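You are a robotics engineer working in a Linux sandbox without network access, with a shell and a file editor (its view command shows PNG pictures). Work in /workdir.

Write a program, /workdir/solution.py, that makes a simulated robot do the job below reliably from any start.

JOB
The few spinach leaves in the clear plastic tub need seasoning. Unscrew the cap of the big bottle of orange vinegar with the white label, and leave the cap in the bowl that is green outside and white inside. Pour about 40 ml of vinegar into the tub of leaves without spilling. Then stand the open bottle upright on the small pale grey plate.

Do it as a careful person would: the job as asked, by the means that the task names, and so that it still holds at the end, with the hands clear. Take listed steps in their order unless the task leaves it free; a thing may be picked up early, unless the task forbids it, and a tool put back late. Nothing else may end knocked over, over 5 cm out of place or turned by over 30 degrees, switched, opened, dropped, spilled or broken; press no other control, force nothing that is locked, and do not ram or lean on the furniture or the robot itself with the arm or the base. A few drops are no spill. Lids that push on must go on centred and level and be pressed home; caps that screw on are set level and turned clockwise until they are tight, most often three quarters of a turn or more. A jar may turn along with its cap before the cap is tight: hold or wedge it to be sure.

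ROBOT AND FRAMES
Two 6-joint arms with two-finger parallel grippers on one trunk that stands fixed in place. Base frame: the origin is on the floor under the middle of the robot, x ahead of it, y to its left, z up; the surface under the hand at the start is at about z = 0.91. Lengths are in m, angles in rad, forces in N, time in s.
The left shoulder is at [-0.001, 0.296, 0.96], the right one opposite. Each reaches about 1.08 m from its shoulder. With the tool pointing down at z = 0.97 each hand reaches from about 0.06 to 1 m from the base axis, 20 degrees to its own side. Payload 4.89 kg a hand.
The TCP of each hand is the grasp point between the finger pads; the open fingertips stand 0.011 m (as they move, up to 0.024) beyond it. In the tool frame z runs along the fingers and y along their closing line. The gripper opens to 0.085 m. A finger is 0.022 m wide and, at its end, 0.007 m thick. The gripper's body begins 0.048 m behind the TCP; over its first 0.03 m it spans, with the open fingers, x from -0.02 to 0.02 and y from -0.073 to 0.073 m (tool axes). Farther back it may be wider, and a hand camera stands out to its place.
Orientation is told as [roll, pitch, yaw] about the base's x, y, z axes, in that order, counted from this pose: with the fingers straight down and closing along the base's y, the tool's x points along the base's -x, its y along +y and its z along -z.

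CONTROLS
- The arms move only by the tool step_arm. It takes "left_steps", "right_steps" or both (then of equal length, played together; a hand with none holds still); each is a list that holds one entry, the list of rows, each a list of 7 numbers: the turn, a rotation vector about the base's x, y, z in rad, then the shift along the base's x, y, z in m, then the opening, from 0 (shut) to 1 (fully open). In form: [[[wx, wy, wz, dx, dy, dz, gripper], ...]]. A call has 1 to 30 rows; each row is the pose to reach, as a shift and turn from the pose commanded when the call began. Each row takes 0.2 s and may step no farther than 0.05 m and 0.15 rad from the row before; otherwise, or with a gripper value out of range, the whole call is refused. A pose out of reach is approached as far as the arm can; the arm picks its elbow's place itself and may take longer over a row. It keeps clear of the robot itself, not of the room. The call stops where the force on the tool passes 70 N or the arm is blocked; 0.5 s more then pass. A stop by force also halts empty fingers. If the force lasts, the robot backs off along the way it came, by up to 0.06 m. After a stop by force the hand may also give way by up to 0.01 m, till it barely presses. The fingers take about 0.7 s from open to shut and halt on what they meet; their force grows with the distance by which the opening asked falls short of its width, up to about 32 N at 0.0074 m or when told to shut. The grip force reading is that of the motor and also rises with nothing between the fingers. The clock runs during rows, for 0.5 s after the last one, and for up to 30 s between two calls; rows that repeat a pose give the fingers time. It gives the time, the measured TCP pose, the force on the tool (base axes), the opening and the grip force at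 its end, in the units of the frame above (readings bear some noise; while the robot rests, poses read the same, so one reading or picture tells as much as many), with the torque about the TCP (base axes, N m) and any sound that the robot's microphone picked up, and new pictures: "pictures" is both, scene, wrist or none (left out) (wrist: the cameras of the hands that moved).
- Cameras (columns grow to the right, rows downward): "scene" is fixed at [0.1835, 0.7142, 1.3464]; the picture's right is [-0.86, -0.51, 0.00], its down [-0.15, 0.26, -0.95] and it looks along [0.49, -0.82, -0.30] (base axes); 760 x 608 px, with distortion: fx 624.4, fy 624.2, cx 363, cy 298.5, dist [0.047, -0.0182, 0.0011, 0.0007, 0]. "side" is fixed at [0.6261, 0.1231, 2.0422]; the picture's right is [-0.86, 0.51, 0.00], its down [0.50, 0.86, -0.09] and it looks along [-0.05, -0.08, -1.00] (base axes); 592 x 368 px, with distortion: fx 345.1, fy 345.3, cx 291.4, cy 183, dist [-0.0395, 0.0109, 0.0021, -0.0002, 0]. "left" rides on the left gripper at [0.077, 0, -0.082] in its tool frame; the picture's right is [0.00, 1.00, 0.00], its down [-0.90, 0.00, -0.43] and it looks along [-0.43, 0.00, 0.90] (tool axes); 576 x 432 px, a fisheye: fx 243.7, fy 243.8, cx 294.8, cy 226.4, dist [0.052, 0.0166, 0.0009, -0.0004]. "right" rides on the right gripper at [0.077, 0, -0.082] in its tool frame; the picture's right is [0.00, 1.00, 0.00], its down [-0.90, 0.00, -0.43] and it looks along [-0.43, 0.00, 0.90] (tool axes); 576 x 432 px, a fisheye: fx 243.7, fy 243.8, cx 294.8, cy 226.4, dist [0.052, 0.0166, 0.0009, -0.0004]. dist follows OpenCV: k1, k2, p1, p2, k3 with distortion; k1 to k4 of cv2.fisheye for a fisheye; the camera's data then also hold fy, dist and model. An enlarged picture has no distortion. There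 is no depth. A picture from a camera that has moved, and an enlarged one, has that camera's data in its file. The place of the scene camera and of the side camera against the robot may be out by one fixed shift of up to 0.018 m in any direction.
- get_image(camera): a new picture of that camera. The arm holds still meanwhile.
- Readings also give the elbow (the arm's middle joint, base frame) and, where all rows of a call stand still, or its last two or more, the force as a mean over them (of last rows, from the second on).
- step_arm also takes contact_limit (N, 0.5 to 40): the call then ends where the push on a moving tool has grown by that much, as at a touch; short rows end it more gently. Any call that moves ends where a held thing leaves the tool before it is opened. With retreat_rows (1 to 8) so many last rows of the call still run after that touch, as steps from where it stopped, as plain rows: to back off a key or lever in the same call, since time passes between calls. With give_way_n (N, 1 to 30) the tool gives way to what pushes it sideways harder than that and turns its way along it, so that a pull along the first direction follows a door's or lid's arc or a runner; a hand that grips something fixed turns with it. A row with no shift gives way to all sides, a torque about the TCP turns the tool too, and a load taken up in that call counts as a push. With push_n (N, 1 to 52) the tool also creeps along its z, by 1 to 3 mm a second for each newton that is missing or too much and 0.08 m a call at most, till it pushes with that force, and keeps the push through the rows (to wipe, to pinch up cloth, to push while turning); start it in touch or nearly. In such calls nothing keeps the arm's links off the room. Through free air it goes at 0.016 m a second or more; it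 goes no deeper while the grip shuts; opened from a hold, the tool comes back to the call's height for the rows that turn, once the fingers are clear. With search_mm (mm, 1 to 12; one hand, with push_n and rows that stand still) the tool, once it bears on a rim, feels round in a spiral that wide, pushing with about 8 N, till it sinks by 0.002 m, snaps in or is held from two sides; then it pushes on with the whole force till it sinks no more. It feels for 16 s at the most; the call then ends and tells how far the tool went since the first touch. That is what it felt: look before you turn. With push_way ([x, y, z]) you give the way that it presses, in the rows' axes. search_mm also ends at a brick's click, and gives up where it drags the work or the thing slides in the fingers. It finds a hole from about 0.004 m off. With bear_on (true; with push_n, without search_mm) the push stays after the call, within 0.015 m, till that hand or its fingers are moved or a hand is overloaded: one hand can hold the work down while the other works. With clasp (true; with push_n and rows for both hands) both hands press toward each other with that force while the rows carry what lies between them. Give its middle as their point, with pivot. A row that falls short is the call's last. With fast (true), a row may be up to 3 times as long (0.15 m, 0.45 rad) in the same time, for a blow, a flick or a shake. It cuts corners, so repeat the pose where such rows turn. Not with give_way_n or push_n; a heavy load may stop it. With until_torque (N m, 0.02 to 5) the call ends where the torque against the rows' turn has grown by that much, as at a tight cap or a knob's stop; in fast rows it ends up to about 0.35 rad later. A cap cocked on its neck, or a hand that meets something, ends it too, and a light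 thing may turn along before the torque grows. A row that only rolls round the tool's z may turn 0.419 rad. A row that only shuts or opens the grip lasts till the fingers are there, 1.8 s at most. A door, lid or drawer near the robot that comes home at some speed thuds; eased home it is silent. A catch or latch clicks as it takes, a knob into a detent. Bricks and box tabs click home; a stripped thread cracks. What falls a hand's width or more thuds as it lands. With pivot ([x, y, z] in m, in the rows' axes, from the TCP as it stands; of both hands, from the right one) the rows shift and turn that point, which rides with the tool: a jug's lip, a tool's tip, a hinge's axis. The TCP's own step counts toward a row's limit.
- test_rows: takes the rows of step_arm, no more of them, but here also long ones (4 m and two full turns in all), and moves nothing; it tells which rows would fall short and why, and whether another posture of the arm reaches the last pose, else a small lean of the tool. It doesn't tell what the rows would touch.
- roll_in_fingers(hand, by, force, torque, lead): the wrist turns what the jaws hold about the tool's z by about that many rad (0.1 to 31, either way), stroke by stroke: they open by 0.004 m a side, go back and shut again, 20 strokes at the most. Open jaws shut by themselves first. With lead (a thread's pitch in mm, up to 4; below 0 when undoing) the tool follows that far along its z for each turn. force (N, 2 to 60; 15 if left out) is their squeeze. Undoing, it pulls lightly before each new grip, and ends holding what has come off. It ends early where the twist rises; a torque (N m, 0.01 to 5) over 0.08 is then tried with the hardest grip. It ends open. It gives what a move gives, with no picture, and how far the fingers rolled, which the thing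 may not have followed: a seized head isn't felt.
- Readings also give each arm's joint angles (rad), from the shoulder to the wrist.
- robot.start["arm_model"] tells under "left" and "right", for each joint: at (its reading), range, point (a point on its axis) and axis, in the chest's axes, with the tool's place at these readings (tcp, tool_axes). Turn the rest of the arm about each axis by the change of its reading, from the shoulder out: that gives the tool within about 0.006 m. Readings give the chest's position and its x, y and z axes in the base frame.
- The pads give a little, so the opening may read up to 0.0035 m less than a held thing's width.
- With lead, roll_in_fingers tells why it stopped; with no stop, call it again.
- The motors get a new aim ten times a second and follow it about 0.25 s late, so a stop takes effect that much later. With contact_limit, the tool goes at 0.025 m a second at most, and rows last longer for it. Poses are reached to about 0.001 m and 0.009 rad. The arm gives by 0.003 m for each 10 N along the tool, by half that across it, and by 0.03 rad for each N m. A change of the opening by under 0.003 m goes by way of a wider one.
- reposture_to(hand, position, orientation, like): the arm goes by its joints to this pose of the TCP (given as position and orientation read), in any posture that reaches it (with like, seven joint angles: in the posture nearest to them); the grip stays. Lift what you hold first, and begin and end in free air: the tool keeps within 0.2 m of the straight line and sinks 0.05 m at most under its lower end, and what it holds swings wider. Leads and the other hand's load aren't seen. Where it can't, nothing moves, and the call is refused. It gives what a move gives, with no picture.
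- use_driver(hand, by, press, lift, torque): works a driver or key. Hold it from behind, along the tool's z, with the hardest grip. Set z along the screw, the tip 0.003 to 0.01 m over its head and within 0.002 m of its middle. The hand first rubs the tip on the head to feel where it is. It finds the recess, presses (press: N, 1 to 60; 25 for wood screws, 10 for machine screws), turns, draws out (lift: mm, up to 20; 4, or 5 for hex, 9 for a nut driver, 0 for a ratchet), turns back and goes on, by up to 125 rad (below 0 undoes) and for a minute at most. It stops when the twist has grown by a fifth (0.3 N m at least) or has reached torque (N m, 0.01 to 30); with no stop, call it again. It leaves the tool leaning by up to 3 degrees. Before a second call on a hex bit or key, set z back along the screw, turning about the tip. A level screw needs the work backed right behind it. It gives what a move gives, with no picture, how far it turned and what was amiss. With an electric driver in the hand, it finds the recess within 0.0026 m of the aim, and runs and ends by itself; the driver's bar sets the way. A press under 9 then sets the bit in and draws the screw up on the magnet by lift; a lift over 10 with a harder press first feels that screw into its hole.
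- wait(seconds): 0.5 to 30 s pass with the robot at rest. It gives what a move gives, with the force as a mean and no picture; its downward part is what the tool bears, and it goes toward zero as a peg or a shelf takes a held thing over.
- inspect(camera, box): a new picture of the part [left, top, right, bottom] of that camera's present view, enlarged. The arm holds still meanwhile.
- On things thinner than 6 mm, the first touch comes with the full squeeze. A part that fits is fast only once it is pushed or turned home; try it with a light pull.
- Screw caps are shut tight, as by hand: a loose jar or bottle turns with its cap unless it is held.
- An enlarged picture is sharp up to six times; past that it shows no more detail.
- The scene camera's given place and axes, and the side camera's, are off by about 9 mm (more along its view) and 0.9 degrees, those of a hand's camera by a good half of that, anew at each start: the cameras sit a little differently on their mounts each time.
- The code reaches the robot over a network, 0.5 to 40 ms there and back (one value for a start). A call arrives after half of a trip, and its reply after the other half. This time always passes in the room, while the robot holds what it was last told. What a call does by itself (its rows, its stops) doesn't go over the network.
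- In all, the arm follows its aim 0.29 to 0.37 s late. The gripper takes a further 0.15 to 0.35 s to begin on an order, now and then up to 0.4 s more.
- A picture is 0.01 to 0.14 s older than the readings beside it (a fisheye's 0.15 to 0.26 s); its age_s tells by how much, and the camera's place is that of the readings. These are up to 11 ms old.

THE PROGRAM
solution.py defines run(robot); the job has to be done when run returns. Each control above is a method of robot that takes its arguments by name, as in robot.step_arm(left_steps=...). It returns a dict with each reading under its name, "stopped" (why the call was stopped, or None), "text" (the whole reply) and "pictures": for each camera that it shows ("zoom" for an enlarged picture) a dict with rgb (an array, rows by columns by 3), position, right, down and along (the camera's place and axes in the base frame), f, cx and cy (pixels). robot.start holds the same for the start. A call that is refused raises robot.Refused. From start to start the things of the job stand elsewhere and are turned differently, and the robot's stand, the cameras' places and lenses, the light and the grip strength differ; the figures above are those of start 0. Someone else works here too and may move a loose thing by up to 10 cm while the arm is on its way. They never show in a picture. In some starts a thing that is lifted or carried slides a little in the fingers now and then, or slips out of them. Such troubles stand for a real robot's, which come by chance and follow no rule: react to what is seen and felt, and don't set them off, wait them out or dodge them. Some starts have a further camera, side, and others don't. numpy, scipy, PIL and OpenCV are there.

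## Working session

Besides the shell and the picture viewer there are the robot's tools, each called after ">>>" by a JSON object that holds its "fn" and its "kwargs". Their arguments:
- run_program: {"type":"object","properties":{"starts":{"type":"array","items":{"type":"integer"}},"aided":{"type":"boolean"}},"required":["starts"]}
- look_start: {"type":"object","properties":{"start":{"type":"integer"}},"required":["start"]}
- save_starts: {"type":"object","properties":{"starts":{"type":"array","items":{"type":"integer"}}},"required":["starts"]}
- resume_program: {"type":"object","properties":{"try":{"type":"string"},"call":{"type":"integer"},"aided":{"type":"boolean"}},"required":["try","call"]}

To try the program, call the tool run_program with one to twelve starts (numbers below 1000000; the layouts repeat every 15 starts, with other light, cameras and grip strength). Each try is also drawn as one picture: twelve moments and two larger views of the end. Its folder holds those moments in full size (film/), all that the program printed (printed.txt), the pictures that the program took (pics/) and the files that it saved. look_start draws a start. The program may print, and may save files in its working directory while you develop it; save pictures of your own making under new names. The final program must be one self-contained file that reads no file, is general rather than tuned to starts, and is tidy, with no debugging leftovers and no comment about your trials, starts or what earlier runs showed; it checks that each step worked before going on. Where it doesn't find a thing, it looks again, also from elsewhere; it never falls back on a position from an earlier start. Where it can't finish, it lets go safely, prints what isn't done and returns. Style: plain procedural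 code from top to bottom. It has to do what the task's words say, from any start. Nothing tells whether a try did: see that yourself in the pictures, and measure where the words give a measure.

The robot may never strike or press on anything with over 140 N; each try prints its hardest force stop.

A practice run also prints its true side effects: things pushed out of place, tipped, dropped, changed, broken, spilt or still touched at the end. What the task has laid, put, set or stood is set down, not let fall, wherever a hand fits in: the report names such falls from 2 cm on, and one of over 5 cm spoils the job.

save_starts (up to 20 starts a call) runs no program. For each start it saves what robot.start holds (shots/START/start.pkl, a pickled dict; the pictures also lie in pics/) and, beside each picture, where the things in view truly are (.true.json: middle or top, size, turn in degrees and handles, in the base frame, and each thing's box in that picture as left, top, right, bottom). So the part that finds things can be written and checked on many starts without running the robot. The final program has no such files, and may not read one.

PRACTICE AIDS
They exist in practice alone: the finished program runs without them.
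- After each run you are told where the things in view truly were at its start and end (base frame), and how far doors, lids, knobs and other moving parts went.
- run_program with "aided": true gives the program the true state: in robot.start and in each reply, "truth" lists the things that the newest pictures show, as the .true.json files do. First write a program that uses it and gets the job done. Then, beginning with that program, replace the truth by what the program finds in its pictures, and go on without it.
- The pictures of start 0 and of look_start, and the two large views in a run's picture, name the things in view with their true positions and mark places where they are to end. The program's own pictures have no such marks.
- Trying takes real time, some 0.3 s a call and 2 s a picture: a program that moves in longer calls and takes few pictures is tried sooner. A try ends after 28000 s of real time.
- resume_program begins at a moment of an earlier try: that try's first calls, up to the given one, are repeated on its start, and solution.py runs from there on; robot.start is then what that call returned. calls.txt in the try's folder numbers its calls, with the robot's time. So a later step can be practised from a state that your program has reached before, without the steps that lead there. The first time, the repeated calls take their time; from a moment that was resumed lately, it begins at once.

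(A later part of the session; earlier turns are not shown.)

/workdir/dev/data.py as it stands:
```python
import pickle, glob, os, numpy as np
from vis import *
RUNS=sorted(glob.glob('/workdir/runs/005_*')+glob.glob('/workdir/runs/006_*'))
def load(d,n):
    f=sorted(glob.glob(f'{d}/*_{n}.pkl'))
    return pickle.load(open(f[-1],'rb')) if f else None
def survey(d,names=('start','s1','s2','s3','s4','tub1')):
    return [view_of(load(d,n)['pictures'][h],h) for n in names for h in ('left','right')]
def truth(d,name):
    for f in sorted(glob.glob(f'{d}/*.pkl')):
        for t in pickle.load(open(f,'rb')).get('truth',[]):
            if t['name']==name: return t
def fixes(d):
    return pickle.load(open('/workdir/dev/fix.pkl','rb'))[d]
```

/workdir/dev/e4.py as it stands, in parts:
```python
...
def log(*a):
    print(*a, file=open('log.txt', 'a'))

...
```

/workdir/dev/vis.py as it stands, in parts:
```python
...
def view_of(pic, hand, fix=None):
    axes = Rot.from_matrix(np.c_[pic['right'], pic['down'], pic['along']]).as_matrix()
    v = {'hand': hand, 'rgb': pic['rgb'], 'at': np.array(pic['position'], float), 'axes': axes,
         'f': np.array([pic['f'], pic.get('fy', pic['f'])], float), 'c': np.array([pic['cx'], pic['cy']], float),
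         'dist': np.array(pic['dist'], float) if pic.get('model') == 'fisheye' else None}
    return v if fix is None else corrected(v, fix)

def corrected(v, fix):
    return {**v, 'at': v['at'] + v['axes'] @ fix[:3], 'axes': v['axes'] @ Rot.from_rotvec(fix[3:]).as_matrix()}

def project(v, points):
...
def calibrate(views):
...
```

```bash
cd /workdir
cat > dev/det.py <<'E'
from vis import *
TABLE = 0.91
AREA = (0.25, 1.15, -0.65, 0.75)
BODY_R, CAP_R = 0.0385, 0.0173
BOWL_R, BOWL_H = 0.074, 0.068
PLATE_R, PLATE_H = 0.099, 0.019
TUB = np.array([0.29, 0.17, 0.085])
LABEL = (0.044, 0.143)

def ramp(x, low, high):
    return np.clip((x - low) / (high - low), 0, 1)

def channels(v):
    return cv2.split(cv2.GaussianBlur(v['rgb'].astype(np.float32), (0, 0), 0.7))

def orange(v):
    r, g, b = channels(v)
    return ramp((r - b) / (r + 6), 0.45, 0.8) * ramp(g / (r + 1), 0.15, 0.3) * ramp(g / (r + 1), 0.9, 0.75)

def green(v):
    r, g, b = channels(v)
    return ramp((g - np.maximum(r, b)) / (g + 12), 0.06, 0.16)

def sample(v, image, points):
    uv = project(v, points).astype(np.float32)
    flat = uv.reshape(len(uv), -1, 2)
    value = cv2.remap(image.astype(np.float32), flat, None, cv2.INTER_LINEAR, borderMode=cv2.BORDER_REPLICATE)
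    seen = cv2.remap(v['free'], flat, None, cv2.INTER_NEAREST)
    return value.reshape(uv.shape[:-1]), seen.reshape(uv.shape[:-1]).astype(np.float32)

def grid(area, step, z):
    x, y = np.meshgrid(np.arange(area[0], area[1], step), np.arange(area[2], area[3], step), indexing='ij')
    return np.dstack([x, y, np.full_like(x, z)])

def around(xy, reach):
    return xy[0] - reach, xy[0] + reach, xy[1] - reach, xy[1] + reach

def slopes(v, image, points, blur, floor):
    flat, seen = sample(v, image, points)
    gx, gy = np.gradient(cv2.GaussianBlur(flat, (0, 0), blur))
    seen = cv2.erode(seen, np.ones((3, 3)))
    k = seen / np.sqrt(gx * gx + gy * gy + floor ** 2)
    return gx * k, gy * k, seen

def stencil(offsets, weights, step):
    half = int(np.abs(offsets).max() / step) + 2
    out = np.zeros((2 * half + 1, 2 * half + 1), np.float32)
    at = np.round(offsets / step).astype(int) + half
    np.add.at(out, (at[:, 0], at[:, 1]), weights / len(offsets))
    return out

def spread(image, kernel):
    return cv2.filter2D(image.astype(np.float32), -1, kernel, borderType=cv2.BORDER_CONSTANT)

def circle(n):
    t = np.linspace(0, 2 * np.pi, n, endpoint=False)
    return np.c_[np.cos(t), np.sin(t)]

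def peak(score, points):
    k = np.unravel_index(score.argmax(), score.shape)
    return points[k][:2].copy(), float(score[k])

def disc_scores(views, radius, z, area, step, sign=1):
    points = grid(area, step, z)
    gx, gy, seen = sum(np.array(slopes(v, np.log(channels(v)[2] + 12), points, 1.0, 0.05)) for v in views)
    n = circle(360)
    edge = spread(gx, stencil(radius * n, -n[:, 0], step)) + spread(gy, stencil(radius * n, -n[:, 1], step))
    cover = spread(seen, stencil(radius * n, 1.0, step))
    return sign * edge / np.maximum(cover, 0.6 * len(views) ** 0.5), points

def find_disc(views, radius, height, area=AREA):
    return peak(*disc_scores(views, radius, TABLE + height, area, 0.002))

def tub_outline():
    half, corner = TUB[:2] / 2 - 0.003, 0.03
    n = circle(48)
    points, normals = [np.sign(n) * (half - corner) + corner * n], [n]
    for axis in (0, 1):
        along = np.arange(corner - half[1 - axis], half[1 - axis] - corner, 0.002)
        for side in (-1, 1):
            normal = np.eye(2)[axis] * side
            points.append(normal * half + along[:, None] * np.eye(2)[1 - axis])
            normals.append(np.tile(normal, (len(along), 1)))
    return np.vstack(points), np.vstack(normals)

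def find_tub(views, area=AREA):
    step = 0.002
    points = grid(area, step, TABLE + TUB[2] - 0.003)
    c2 = s2 = seen = leaf = count = 0
    for v in views:
        gx, gy, ok = slopes(v, np.log(channels(v)[1] + 12), points, 0.6, 0.03)
        c2, s2, seen = c2 + gx * gx - gy * gy, s2 + 2 * gx * gy, seen + ok
        g, ok = sample(v, green(v), grid(area, step, TABLE + 0.008))
        leaf, count = leaf + g * ok, count + ok
    c2, s2 = [cv2.GaussianBlur(a / np.maximum(seen, len(views) ** 0.5), (0, 0), 1.2) for a in (c2, s2)]
    leaf = ramp(leaf / np.maximum(count, 1), 0.3, 0.6)
    outline, normals = tub_outline()
    floor = grid((-0.12, 0.12, -0.065, 0.065), step / 2, 0).reshape(-1, 3)[:, :2]
    best = (None, -1, 0)
    for yaw in np.radians(np.arange(-90, 90, 2)):
        turn = np.array([[np.cos(yaw), np.sin(yaw)], [-np.sin(yaw), np.cos(yaw)]])
        p, n = outline @ turn, normals @ turn
        rim = spread(c2, stencil(p, n[:, 0] ** 2 - n[:, 1] ** 2, step)) + spread(s2, stencil(p, 2 * n[:, 0] * n[:, 1], step))
        share = spread(leaf, stencil(floor @ turn, 1.0, step))
        xy, score = peak(rim * ramp(share, 0.005, 0.04) * ramp(share, 0.5, 0.3), points)
        if score > best[1]:
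            best = (xy, score, yaw)
    return best

def spot_bottle(views, area=AREA):
    feet = grid(area, 0.006, TABLE)
    total = weight = 0
    for v in views:
        o = orange(v)
        r, g, b = channels(v)
        pale = ramp(np.minimum(r, b) / (np.maximum(r, b) + 5), 0.55, 0.75)
        to = v['at'] * [1, 1, 0] - feet * [1, 1, 0]
        to /= np.linalg.norm(to, axis=2, keepdims=True) + 1e-9
        side = np.cross(to, [0, 0, 1.0])
        parts = []
        for image, heights, spots in ((o, (0.022,), 1), (pale * (1 - o), (0.065, 0.12), 1), (o, (0.155, 0.175), 1), (1 - o, (0.022, 0.165), 0)):
            ring = [(0.036 * np.cos(a), 0.036 * np.sin(a)) for a in (-0.8, 0, 0.8)] if spots else [(0, -0.047), (0, 0.047)]
            got = [sample(v, image, feet + a * to + s * side + [0, 0, h]) for h in heights for a, s in ring]
            parts.append((sum(val * ok for val, ok in got) / len(got), sum(ok for _, ok in got) / len(got)))
        total, weight = total + np.array([p[0] for p in parts]), weight + np.array([p[1] for p in parts])
    return peak(np.prod(total / np.maximum(weight, len(views) ** 0.5), axis=0), feet)
E
sed -i "s/    return v if fix is None else corrected(v, fix)/    v['free'] = free_pixels(v) if v['dist'] is not None else np.ones(v['rgb'].shape[:2], np.uint8)\n    return v if fix is None else corrected(v, fix)/" dev/vis.py
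cat > dev/t3.py <<'E'
from data import *
from det import *
import time
np.set_printoptions(precision=1,suppress=True,linewidth=170)
for d in RUNS:
    F=fixes(d); V=[corrected(v,F[v['hand']]) for v in survey(d,('start','s1','s2','s3','s4'))]
    T=lambda n: np.array(truth(d,n)['centre'][:2])
    t=time.time(); b=spot_bottle(V); t1=time.time(); w=find_disc(V,BOWL_R,BOWL_H); p=find_disc(V,PLATE_R,PLATE_H); t2=time.time(); u=find_tub(V); t3=time.time()
    print(d[-8:],'bottle',(b[0]-T('cider vinegar bottle'))*1e3,round(b[1],2),'bowl',(w[0]-T('cereal bowl'))*1e3,round(w[1],2),'plate',(p[0]-T('side plate'))*1e3,round(p[1],2),'tub',(u[0]-T('clear salad tub'))*1e3,round(u[1],2),round((np.degrees(u[2])-truth(d,'clear salad tub')['yaw']+90)%180-90),np.array([t1-t,t2-t1,t3-t2]))
E
cd dev; python3 t3.py
```

```text
5_start1 bottle [5. 2.] 0.17 bowl [0. 2.] 0.75 plate [0. 0.] 0.92 tub [17.  4.] 0.38 1 [0.5 0.6 4. ]
_start14 bottle [2. 3.] 0.69 bowl [0. 3.] 0.95 plate [-1.  3.] 0.69 tub [-11.   4.] 0.35 1 [0.4 0.5 3.6]
5_start6 bottle [ 0. -1.] 0.33 bowl [1. 2.] 0.97 plate [-2. -1.] 0.89 tub [-9.  2.] 0.39 1 [0.4 0.5 3.7]
_start10 bottle [-1.  1.] 0.43 bowl [2. 4.] 0.78 plate [1. 0.] 0.75 tub [-7.  4.] 0.36 1 [0.5 0.6 3.8]
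_start11 bottle [-1.  2.] 0.25 bowl [1. 1.] 0.81 plate [-1.  0.] 0.83 tub [-9.  2.] 0.39 -1 [0.4 0.5 3.7]
_start12 bottle [0. 0.] 0.35 bowl [2. 1.] 0.94 plate [ 1. -1.] 0.83 tub [-13.   0.] 0.36 1 [0.4 0.5 3.6]
_start13 bottle [3. 0.] 0.67 bowl [2. 0.] 0.97 plate [ 0. -1.] 0.75 tub [-7.  2.] 0.39 -1 [0.4 0.5 3.7]
_start15 bottle [3. 0.] 0.49 bowl [0. 2.] 0.97 plate [ 0. -1.] 0.84 tub [-10.   4.] 0.44 0 [0.4 0.5 3.6]
6_start2 bottle [1. 4.] 0.46 bowl [1. 4.] 0.94 plate [2. 1.] 0.82 tub [-11.   4.] 0.36 1 [0.4 0.5 3.6]
6_start3 bottle [1. 2.] 0.48 bowl [2. 2.] 0.86 plate [2. 0.] 0.76 tub [-7.  4.] 0.33 0 [0.4 0.5 3.5]
6_start4 bottle [1. 0.] 0.69 bowl [2. 1.] 0.96 plate [ 2. -1.] 0.66 tub [-5.  2.] 0.4 -1 [0.4 0.5 3.5]
6_start5 bottle [ 0. -1.] 0.25 bowl [2. 2.] 0.75 plate [0. 1.] 0.71 tub [-7. -2.] 0.33 -3 [0.4 0.5 3.6]
6_start7 bottle [3. 1.] 0.38 bowl [1. 1.] 0.88 plate [ 1. -1.] 0.88 tub [-9.  1.] 0.34 -1 [0.4 0.5 3.3]
6_start8 bottle [ 3. -3.] 0.28 bowl [1. 2.] 0.82 plate [0. 1.] 0.89 tub [-7. -8.] 0.37 1 [0.4 0.5 3.2]
6_start9 bottle [ 0. -2.] 0.3 bowl [0. 1.] 0.95 plate [ 0. -1.] 0.88 tub [-7. -6.] 0.35 -1 [0.4 0.5 3.2]
```

```bash
cd /workdir/dev; cat > t4.py <<'E'
from data import *
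from det import *
import det
np.set_printoptions(precision=2,suppress=True,linewidth=170)
ims=[]
for d in RUNS[:3]:
    F=fixes(d); t=truth(d,'clear salad tub'); c=np.array(t['centre'][:2]); a=np.radians(t['yaw'])
    turn=np.array([[np.cos(a),np.sin(a),0],[-np.sin(a),np.cos(a),0],[0,0,1]])
    P=grid((-.18,.18,-.115,.115),.001,0.992)@turn+np.r_[c,0]
    for n in ('s3','tub1','watch'):
        v=view_of(load(d,n)['pictures']['left'],'left',F['left'])
        im=np.dstack([sample(v,v['rgb'][:,:,k],P)[0] for k in (2,1,0)]).astype(np.uint8)
        for x,y in tub_outline()[0][::4]: im[int(x*1000+180),int(y*1000+115)]=(0,0,255)
        ims.append(im)
cv2.imwrite('v.png',np.hstack(ims[:8]))
# margins
def second(score,points,xy,r):
    s=score.copy(); s[np.linalg.norm(points[...,:2]-xy,axis=2)<r]=-1; return s.max()
keep=[]
old=det.peak
def pk(s,p):
    keep.append((s,p)); return old(s,p)
det.peak=pk
for d in RUNS:
    F=fixes(d); V=[corrected(v,F[v['hand']]) for v in survey(d,('start','s1','s2','s3','s4'))]
    out=[]
    for f in (lambda:spot_bottle(V),lambda:find_disc(V,BOWL_R,BOWL_H),lambda:find_disc(V,PLATE_R,PLATE_H),lambda:find_tub(V)):
        keep.clear(); r=f(); out.append([r[1],max(second(s,p,r[0],.03) for s,p in keep),max(second(s,p,r[0],.13) for s,p in keep)])
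    print(d[-8:],*np.array(out))
E
python3 t4.py
```

```text
5_start1 [0.17 0.05 0.01] [0.75 0.45 0.45] [0.92 0.46 0.46] [0.38 0.35 0.2 ]
_start14 [0.69 0.09 0.01] [0.95 0.43 0.43] [0.69 0.53 0.53] [0.35 0.34 0.2 ]
5_start6 [0.33 0.06 0.01] [0.97 0.45 0.45] [0.89 0.58 0.58] [0.39 0.32 0.21]
_start10 [0.43 0.08 0.01] [0.78 0.43 0.43] [0.75 0.45 0.45] [0.36 0.32 0.23]
_start11 [0.25 0.06 0.  ] [0.81 0.42 0.42] [0.83 0.58 0.58] [0.39 0.35 0.2 ]
_start12 [0.35 0.08 0.01] [0.94 0.45 0.45] [0.83 0.37 0.37] [0.36 0.34 0.22]
_start13 [0.67 0.07 0.01] [0.97 0.41 0.41] [0.75 0.54 0.54] [0.39 0.35 0.21]
_start15 [0.49 0.06 0.01] [0.97 0.41 0.41] [0.84 0.51 0.51] [0.44 0.36 0.21]
6_start2 [0.46 0.08 0.01] [0.94 0.44 0.44] [0.82 0.38 0.38] [0.36 0.33 0.21]
6_start3 [0.48 0.07 0.  ] [0.86 0.41 0.41] [0.76 0.49 0.49] [0.33 0.3  0.21]
6_start4 [0.69 0.08 0.01] [0.96 0.43 0.43] [0.66 0.44 0.44] [0.4  0.33 0.21]
6_start5 [0.25 0.05 0.01] [0.75 0.44 0.44] [0.71 0.54 0.54] [0.33 0.29 0.21]
6_start7 [0.38 0.06 0.  ] [0.88 0.43 0.43] [0.88 0.51 0.51] [0.34 0.31 0.24]
6_start8 [0.28 0.05 0.01] [0.82 0.45 0.45] [0.89 0.5  0.5 ] [0.37 0.34 0.24]
6_start9 [0.3  0.05 0.01] [0.95 0.41 0.41] [0.88 0.42 0.42] [0.35 0.31 0.23]
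```

View /workdir/dev/v.png

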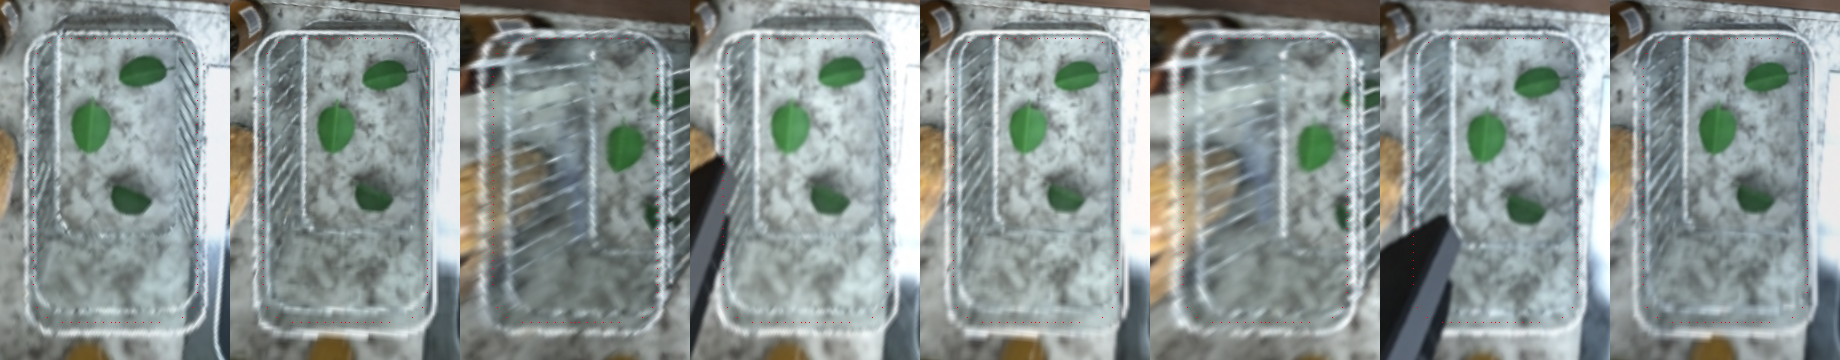

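```bash
cd /workdir/dev; python3 - <<'E'
s=open('det.py').read()
a=s.index('def disc_scores'); b=s.index('def spot_bottle')
s=s[:a]+'''def pale(v):
    r, g, b = channels(v)
    return ramp(np.minimum(r, b) / (np.maximum(r, b) + 12), 0.5, 0.68)

def find_disc(views, radius, height, area=AREA):
    step = 0.002
    points = grid(np.add(area, np.array([-1, 1, -1, 1]) * radius), step, TABLE + height)
    sums = 0
    for v in views:
        gx, gy, seen = slopes(v, np.log(channels(v)[2] + 12), points, 1.0, 0.04)
        plain = sample(v, pale(v), points)[0] * (seen - gx * gx - gy * gy)
        sums = sums + np.array([gx, gy, gx * gx - gy * gy, 2 * gx * gy, seen, plain])
    n = circle(360)
    weights = (-0.3 * n[:, 0], -0.3 * n[:, 1], 0.7 * (n[:, 0] ** 2 - n[:, 1] ** 2), 1.4 * n[:, 0] * n[:, 1])
    least = 0.6 * len(views) ** 0.5
    edge = sum(spread(a, stencil(radius * n, w, step)) for a, w in zip(sums, weights))
    edge /= np.maximum(spread(sums[4], stencil(radius * n, 1.0, step)), least)
    band = stencil(np.vstack([k * radius * n for k in (0.7, 0.78, 0.86)]), 1.0, step)
    inside = spread(sums[5], band) / np.maximum(spread(sums[4], band), least)
    return peak(edge * ramp(inside, 0.15, 0.5), points)

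def tub_outline():
    half, corner = TUB[:2] / 2, 0.028
    n = circle(88)[np.arange(88) % 22 > 0]
    points, normals = [np.sign(n) * (half - corner) + corner * n], [n]
    for axis in (0, 1):
        along = np.arange(corner - half[1 - axis], half[1 - axis] - corner, 0.002 if axis else 0.001)
        for side in (-1, 1):
            normal = np.eye(2)[axis] * side
            points.append(normal * half + along[:, None] * np.eye(2)[1 - axis])
            normals.append(np.tile(normal, (len(along), 1)))
    return np.vstack(points), np.vstack(normals)

def find_tub(views, area=AREA):
    step = 0.002
    area = np.add(area, np.array([-1, 1, -1, 1]) * TUB[0] / 2)
    points = grid(area, step, TABLE + TUB[2])
    c2 = s2 = seen = leaf = count = 0
    for v in views:
        flat, ok = sample(v, np.log(v['rgb'][:, :, 1] + 12.0), points)
        flat = cv2.GaussianBlur(flat, (0, 0), 1.2)
        xx, yy, xy = (cv2.Sobel(flat, -1, dy, dx, scale=-0.25) for dx, dy in ((2, 0), (0, 2), (1, 1)))
        ok = cv2.erode(ok, np.ones((5, 5)))
        k = ok * (xx + yy > 0) / np.sqrt(xx * xx + yy * yy + 2 * xy * xy + 0.015 ** 2)
        c2, s2, seen = c2 + (xx - yy) * k, s2 + 2 * xy * k, seen + ok
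        g, ok = sample(v, green(v), grid(area, step, TABLE + 0.008))
        leaf, count = leaf + g * ok, count + ok
    c2, s2 = [cv2.GaussianBlur(a / np.maximum(seen, len(views) ** 0.5), (0, 0), 0.8) for a in (c2, s2)]
    leaf = ramp(leaf / np.maximum(count, 1), 0.3, 0.6)
    outline, normals = tub_outline()
    floor = grid((-0.12, 0.12, -0.065, 0.065), step / 2, 0).reshape(-1, 3)[:, :2]
    best = (None, -1, 0)
    for yaw in np.radians(np.arange(-90, 90, 1.5)):
        turn = np.array([[np.cos(yaw), np.sin(yaw)], [-np.sin(yaw), np.cos(yaw)]])
        p, n = outline @ turn, normals @ turn
        rim = spread(c2, stencil(p, n[:, 0] ** 2 - n[:, 1] ** 2, step)) + spread(s2, stencil(p, 2 * n[:, 0] * n[:, 1], step))
        share = spread(leaf, stencil(floor @ turn, 1.0, step))
        xy, score = peak(rim * ramp(share, 0.005, 0.04) * ramp(share, 0.5, 0.3), points)
        if score > best[1]:
            best = (xy, score, yaw)
    return best

'''+s[b:]
s=s.replace("""        r, g, b = channels(v)
        pale = ramp(np.minimum(r, b) / (np.maximum(r, b) + 5), 0.55, 0.75)
""","").replace("(pale * (1 - o), (0.065, 0.12), 1)","(1 - o, (0.065, 0.12), 1)")
open('det.py','w').write(s)
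E
cat > t4.py <<'E'
from data import *
from det import *
import det,time
np.set_printoptions(precision=2,suppress=True,linewidth=190)
def second(score,points,xy,r):
    s=score.copy(); s[np.linalg.norm(points[...,:2]-xy,axis=2)<r]=-1; return s.max()
keep=[]
old=det.peak
def pk(s,p):
    keep.append((s,p)); return old(s,p)
det.peak=pk
def test(d,f,name):
    keep.clear(); r=f()
    return '%4.0f mm %.2f/%.2f |'%(np.linalg.norm(r[0]-truth(d,name)['centre'][:2])*1e3,r[1],max(second(s,p,r[0],.02) for s,p in keep))
if __name__=='__main__':
  for d in RUNS:
    F=fixes(d); V=[corrected(v,F[v['hand']]) for v in survey(d,('start','s1','s2','s3','s4'))]
    one=lambda n,h='left':[view_of(load(d,n)['pictures'][h],h,F[h])]
    T=lambda n: np.array(truth(d,n)['centre'][:2])
    out=[test(d,lambda:spot_bottle(V),'cider vinegar bottle'),test(d,lambda:find_disc(V,BOWL_R,BOWL_H),'cereal bowl'),test(d,lambda:find_disc(V,PLATE_R,PLATE_H),'side plate'),test(d,lambda:find_tub(V),'clear salad tub'),
      test(d,lambda:find_tub(one('tub1'),around(T('clear salad tub'),.12)),'clear salad tub'),test(d,lambda:spot_bottle(one('pre','right'),around(T('cider vinegar bottle'),.12)),'cider vinegar bottle')]
    if load(d,'watch'): out+=[test(d,lambda:find_tub(one('over'),around(T('clear salad tub'),.12)),'clear salad tub'),test(d,lambda:find_disc(one('overbowl'),BOWL_R,BOWL_H,around(T('cereal bowl'),.12)),'cereal bowl')]
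    print(d[-4:],*out)
E
python3 t4.py
```

```text
art1    5 mm 0.18/0.08 |    2 mm 0.80/0.31 |    1 mm 0.89/0.26 |    6 mm 0.41/0.29 |    3 mm 0.50/0.48 |   22 mm 0.47/0.26 |    4 mm 0.43/0.31 |    0 mm 0.98/0.25 |
rt14    4 mm 0.69/0.20 |    3 mm 0.94/0.33 |    2 mm 0.66/0.28 |    8 mm 0.38/0.30 |    3 mm 0.50/0.45 |    8 mm 0.59/0.20 |    5 mm 0.46/0.31 |    2 mm 0.98/0.48 |
art6    1 mm 0.33/0.11 |    2 mm 0.96/0.32 |    2 mm 0.88/0.26 |    5 mm 0.41/0.31 |    3 mm 0.53/0.44 |   19 mm 0.57/0.26 |    4 mm 0.38/0.31 |    2 mm 0.97/0.24 |
rt10    1 mm 0.43/0.14 |    3 mm 0.78/0.32 |    1 mm 0.73/0.25 |    9 mm 0.40/0.30 |    5 mm 0.50/0.46 |   19 mm 0.45/0.18 |
rt11    2 mm 0.25/0.11 |    1 mm 0.81/0.29 |    1 mm 0.79/0.31 |    6 mm 0.40/0.31 |    5 mm 0.48/0.42 |   19 mm 0.43/0.21 |
rt12    6 mm 0.37/0.09 |    2 mm 0.93/0.35 |    2 mm 0.81/0.35 |    5 mm 0.37/0.30 |    5 mm 0.49/0.41 |   19 mm 0.96/0.43 |
rt13    3 mm 0.67/0.13 |    2 mm 0.96/0.28 |    2 mm 0.73/0.25 |    5 mm 0.40/0.34 |   20 mm 0.55/0.50 |   18 mm 0.67/0.37 |
rt15    3 mm 0.49/0.11 |    2 mm 0.97/0.29 |    1 mm 0.81/0.31 |    4 mm 0.41/0.35 |   20 mm 0.61/0.52 |   25 mm 0.59/0.53 |
art2    4 mm 0.46/0.18 |    4 mm 0.93/0.36 |    1 mm 0.82/0.26 |    5 mm 0.37/0.29 |    5 mm 0.48/0.46 |   24 mm 0.71/0.45 |
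art3    2 mm 0.48/0.12 |    2 mm 0.85/0.30 |    1 mm 0.75/0.30 |    6 mm 0.36/0.28 |   18 mm 0.50/0.48 |   12 mm 0.57/0.22 |
art4    1 mm 0.69/0.15 |    2 mm 0.95/0.32 |    1 mm 0.67/0.30 |    8 mm 0.37/0.30 |    7 mm 0.46/0.45 |   19 mm 0.74/0.37 |
art5    1 mm 0.25/0.09 |    3 mm 0.72/0.34 |    1 mm 0.70/0.30 |    8 mm 0.38/0.29 |    5 mm 0.50/0.44 |   22 mm 0.34/0.17 |
art7    3 mm 0.38/0.10 |    1 mm 0.86/0.33 |    0 mm 0.85/0.29 |    4 mm 0.36/0.28 |   17 mm 0.53/0.47 |   12 mm 0.48/0.22 |
art8    4 mm 0.28/0.10 |    2 mm 0.79/0.35 |    1 mm 0.89/0.26 |    7 mm 0.41/0.29 |    9 mm 0.48/0.40 |   22 mm 0.32/0.19 |
art9    2 mm 0.30/0.10 |    1 mm 0.94/0.29 |    2 mm 0.86/0.23 |    6 mm 0.41/0.30 |    5 mm 0.47/0.45 |   12 mm 0.48/0.20 |
```

```bash
cd /workdir; ls; ls dev; cat dev/e4.py
```

```text
dev
pics
runs
shots
solution.py
start0
cat.py
data.py
det.py
e1.py
e2.py
e3.py
e4.py
fix.pkl
kin.py
lib.py
m_left.png
m_scene.png
m_side.png
mont.py
sheet.py
summ.py
t1.py
t2.py
t3.py
t4.py
v.png
vis.py
vol.py
import pickle
import numpy as np
from scipy.spatial.transform import Rotation as Rot

R0 = np.diag([-1.0, 1.0, -1.0])
UP = np.array([0, 0, 1.0])
now = {}
GRIP = {'left': 1.0, 'right': 1.0}
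N = [0]
T = {}

def log(*a):
    print(*a, file=open('log.txt', 'a'))

def eye_pose(target, azimuth, dist, z):
    u = np.array([np.cos(np.radians(azimuth)), np.sin(np.radians(azimuth))])
    R = down(azimuth - 180, 10 - np.degrees(np.arctan2(dist, z - 0.93)))
    return np.r_[target + dist * u, z] - R @ [0.077, 0, -0.082], R

def note(r, name=None):
    now.update(r)
    if r.get('pictures') and GRIP['right'] == 0:
        for t in r.get('truth', []):
            if t['name'] == 'cider vinegar bottle':
                p, R = pose('right'); log('  bottle in hand', name, (R.T @ (t['centre'] - p)).round(4), t['tilt'], now['right_width'])
    if r.get('pictures') and GRIP['left'] == 0:
        for t in r.get('truth', []):
            if t['name'] == 'lid':
                p, R = pose('left'); log('  lid in hand', name, (R.T @ (t['centre'] - p)).round(4), t['tilt'], now['left_width'])
    for t in r.get('truth', []):
        if t['name'] in ('cider vinegar bottle', 'cereal bowl', 'clear salad tub', 'side plate', 'lid') and r.get('pictures'):
            if t['name'] in T and t['name'] != 'lid' and not (t['name'] == 'cider vinegar bottle' and (GRIP['right'] == 0 or name == 'end')) and np.linalg.norm(np.subtract(t['centre'], T[t['name']]['centre'])) > 0.004:
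                print('MOVED', name, r['clock'], t['name'], T[t['name']]['centre'], t['centre'], t['yaw'], t['tilt'])
            T[t['name']] = t
    if name:
        N[0] += 1
        pickle.dump(r, open(f'{N[0]:03d}_{name}.pkl', 'wb'))
    return r

def at(n):
    return np.array(T[n]['centre'][:2])

def pose(h):
    return np.array(now[h + '_position'], float), Rot.from_euler('xyz', now[h + '_orientation']).as_matrix() @ R0

def turn(axis, deg):
    return Rot.from_euler(axis, deg, degrees=True).as_matrix()

def down(yaw=0, pitch=0, roll=0):
    return turn('xyz', [roll, pitch, yaw]) @ R0

def level(yaw, tilt=0):
    return down(yaw + 180, 90) @ turn('z', tilt)

def move(robot, name=None, v=0.045, w=0.14, hold=0, opts={}, **goals):
    plan = {}
    for h, g in goals.items():
        p0, Ra = pose(h)
        plan[h] = (np.zeros(3), np.zeros(3)) if g is None else (Rot.from_matrix(g[1] @ Ra.T).as_rotvec(), np.array(g[0]) - p0)
    n = max(1, int(np.ceil(max(max(np.linalg.norm(a) / w, np.linalg.norm(b) / v) for a, b in plan.values()))))
    if name: hold = max(hold, 2)
    fr = [k / n for k in range(1, n + 1)] + [1.0] * hold
    done = 0
    for i in range(0, len(fr), 30):
        args = {h + '_steps': [[[*map(float, np.r_[a, b] * (f - done)), GRIP[h]] for f in fr[i:i + 30]]] for h, (a, b) in plan.items()}
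        last = i + 30 >= len(fr)
        r = note(robot.step_arm(**args, pictures='wrist' if name and last else 'none', **opts), name if last else None)
        done = fr[i:i + 30][-1]
        if r['stopped']:
            log('STOPPED', name, r['stopped'][:120]); break
    for h, g in goals.items():
        if g is not None and not r['stopped'] and np.linalg.norm(pose(h)[0] - g[0]) > 0.004: print('SHORT', name, h, pose(h)[0], g[0], r[h + '_joint angles'])
    snd = [l for l in r['text'].split('\n') if 'sound' in l or 'heard' in l]
    if snd: print('SOUND', name, snd)
    return r

def brief(h, tag=''):
    r = now
    log(tag, 't', r['clock'], r[h + '_position'], r[h + '_orientation'], 'F', r[h + '_ft_force'], 'T', r[h + '_ft_torque'], 'w', r[h + '_width'], r[h + '_grip_force'], 'q', r[h + '_joint angles'])

def pick_yaw(xy, back):
    best = None
    for yaw in range(-60, 91, 2):
        u = np.array([np.cos(np.radians(yaw)), np.sin(np.radians(yaw))]); cost = 0
        for b in (0, back):
            d = xy - (0.242 + b) * u - [0.06, -0.42]; r = np.linalg.norm(d)
            rel = yaw - np.degrees(np.arctan2(d[1], d[0]) - np.arcsin(min(1, 0.134 / r)))
            cost += (rel / 60) ** 4 + (max(0, 0.33 - r) / 0.08) ** 2 + (rel / 200) ** 2
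        if best is None or cost < best[0]: best = (cost, yaw)
    return best[1]

def run(robot):
    note({**robot.start}, 'start')
    move(robot, 's1', left=([0.45, 0.28, 1.30], down(55, 0, 0)), right=([0.45, -0.22, 1.30], down(55, 0, 0)))
    move(robot, 's2', left=([0.55, 0.32, 1.28], down(0, -28, 0)), right=([0.55, -0.15, 1.30], down(0, -28, 0)))
    move(robot, 's3', left=([0.60, 0.20, 1.28], down(-55, 0, 0)), right=([0.55, -0.30, 1.28], down(-55, 0, 0)))
    move(robot, 's4', left=([0.55, 0.30, 1.30], down(0, 20, -25)), right=([0.52, -0.25, 1.30], down(0, 20, 25)))
    tub = at('clear salad tub')
    move(robot, 'tub1', left=([tub[0] - 0.15, tub[1] + 0.05, 1.24], down(0, -25, 0)), right=([0.42, -0.28, 1.30], down()))
    B = at('cider vinegar bottle')
    yaw = pick_yaw(B, 0.11); R = level(yaw); log('yaw', yaw)
    r = note(robot.reposture_to(hand='right', position=[*map(float, B - 0.16 * R[:2, 2]), 1.27], orientation=[0.0, np.pi / 2, float(np.radians(yaw - 180))], like=[0.5, 0.0, 0, 2.2, 0.68, -1.6, 0])); brief('right', 'rep')
    move(robot, 'top', left=eye_pose(B, 110, 0.25, 1.33))
    B = at('cider vinegar bottle')
    move(robot, 'pre', right=(np.r_[B, 1.03] - 0.11 * R[:, 2], R)); brief('right', 'pre')
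    for k in range(3):
        B = at('cider vinegar bottle')
        move(robot, 'near', right=(np.r_[B, 1.03] - 0.07 * R[:, 2], R))
        if np.linalg.norm(B - at('cider vinegar bottle')) > 0.002: continue
        move(robot, 'at', v=0.02, right=(np.r_[B, 1.03], R))
        if np.linalg.norm(B - at('cider vinegar bottle')) < 0.003: break
        move(robot, right=(np.r_[B, 1.03] - 0.11 * R[:, 2], R))
    GRIP['right'] = 0.0
    move(robot, 'shut', right=None); brief('right', 'shut')
    note(robot.inspect(camera='right', box=[175, 90, 415, 350]), 'lv0')
    GRIP['left'] = 0.7
    move(robot, 'abovecap', left=(np.r_[B, 1.205], down()))
    move(robot, 'cap', v=0.02, left=(np.r_[B, 1.165], down()))
    GRIP['left'] = 0.0
    move(robot, left=None); brief('left', 'capshut')
    r = note(robot.roll_in_fingers(hand='left', by=-12, force=30, torque=2.0, lead=-3)); log(r['text'].split('\n')[-3:], r['stopped']); brief('left', 'off')
    p, RL = pose('left')
    move(robot, 'caplift', v=0.02, left=(p + 0.03 * UP, RL)); brief('left', 'lift')
    bowl = at('cereal bowl')
    move(robot, 'overbowl', left=(np.r_[bowl, 1.2], down())); brief('left', 'overbowl')
    move(robot, 'overbowl2', left=(np.r_[at('cereal bowl'), 1.04], down())); brief('left', 'overbowl2')
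    bowl = at('cereal bowl')
    move(robot, left=(np.r_[bowl, 0.96], down()))
    move(robot, left=(np.r_[bowl, 0.93], down()), v=0.005, opts=dict(contact_limit=4)); brief('left', 'touch')
    GRIP['left'] = 0.6
    move(robot, left=None)
    move(robot, 'capin', left=(np.r_[bowl, 1.08], down())); log(T['lid'])
    GRIP['left'] = 1.0
    tub = at('clear salad tub')
    move(robot, 'watch', left=eye_pose(tub, 108, 0.27, 1.27)); brief('left', 'watch')
    p, R = pose('right')
    move(robot, 'lifted', v=0.025, right=(p + 0.15 * UP, level(yaw))); brief('right', 'lifted')
    tub = at('clear salad tub')
    P = np.r_[tub + [-0.05, 0] - (level(65, 74) @ [0.126, 0.015, 0])[:2], 1.17]
    move(robot, 'over', v=0.03, w=0.1, right=(P, level(65)), left=None); brief('right', 'over')
    note(robot.inspect(camera='right', box=[175, 90, 415, 350]), 'lv1')
    move(robot, v=0.03, w=0.1, right=(P - 0.02 * UP, level(65, 30)))
    move(robot, 'tilt', v=0.03, w=0.1, right=(P - 0.055 * UP, level(65, 55)), left=None); brief('right', 'tilt')
    move(robot, v=0.03, w=0.1, right=(P - 0.02 * UP, level(65, 30)))
    move(robot, v=0.03, w=0.1, right=(P, level(65)))
    pl = at('side plate'); yaw = pick_yaw(pl, 0.07); log('yaw', yaw); R = level(yaw)
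    move(robot, v=0.03, w=0.1, right=(np.r_[pl, 1.17], R))
    move(robot, 'plate1', v=0.03, right=(np.r_[pl, 1.09], R)); brief('right', 'plate1')
    move(robot, left=([0.5, 0.35, 1.3], down(-70, -20)))
    move(robot, 'plate2', left=eye_pose(pl, min(115, yaw + 115), 0.28, 1.28)); brief('left', 'plate2')
    pl = at('side plate')
    move(robot, 'plate3', v=0.03, right=(np.r_[pl, 1.06], R), left=None)
    move(robot, v=0.004, right=(np.r_[pl, 1.02], R), opts=dict(contact_limit=8)); brief('right', 'touch')
    log(T['cider vinegar bottle'])
    GRIP['right'] = 1.0
    move(robot, right=None, hold=2)
    p, R = pose('right')
    move(robot, 'end', v=0.02, right=(p - 0.09 * R[:, 2], R), left=None); brief('right', 'end')
```

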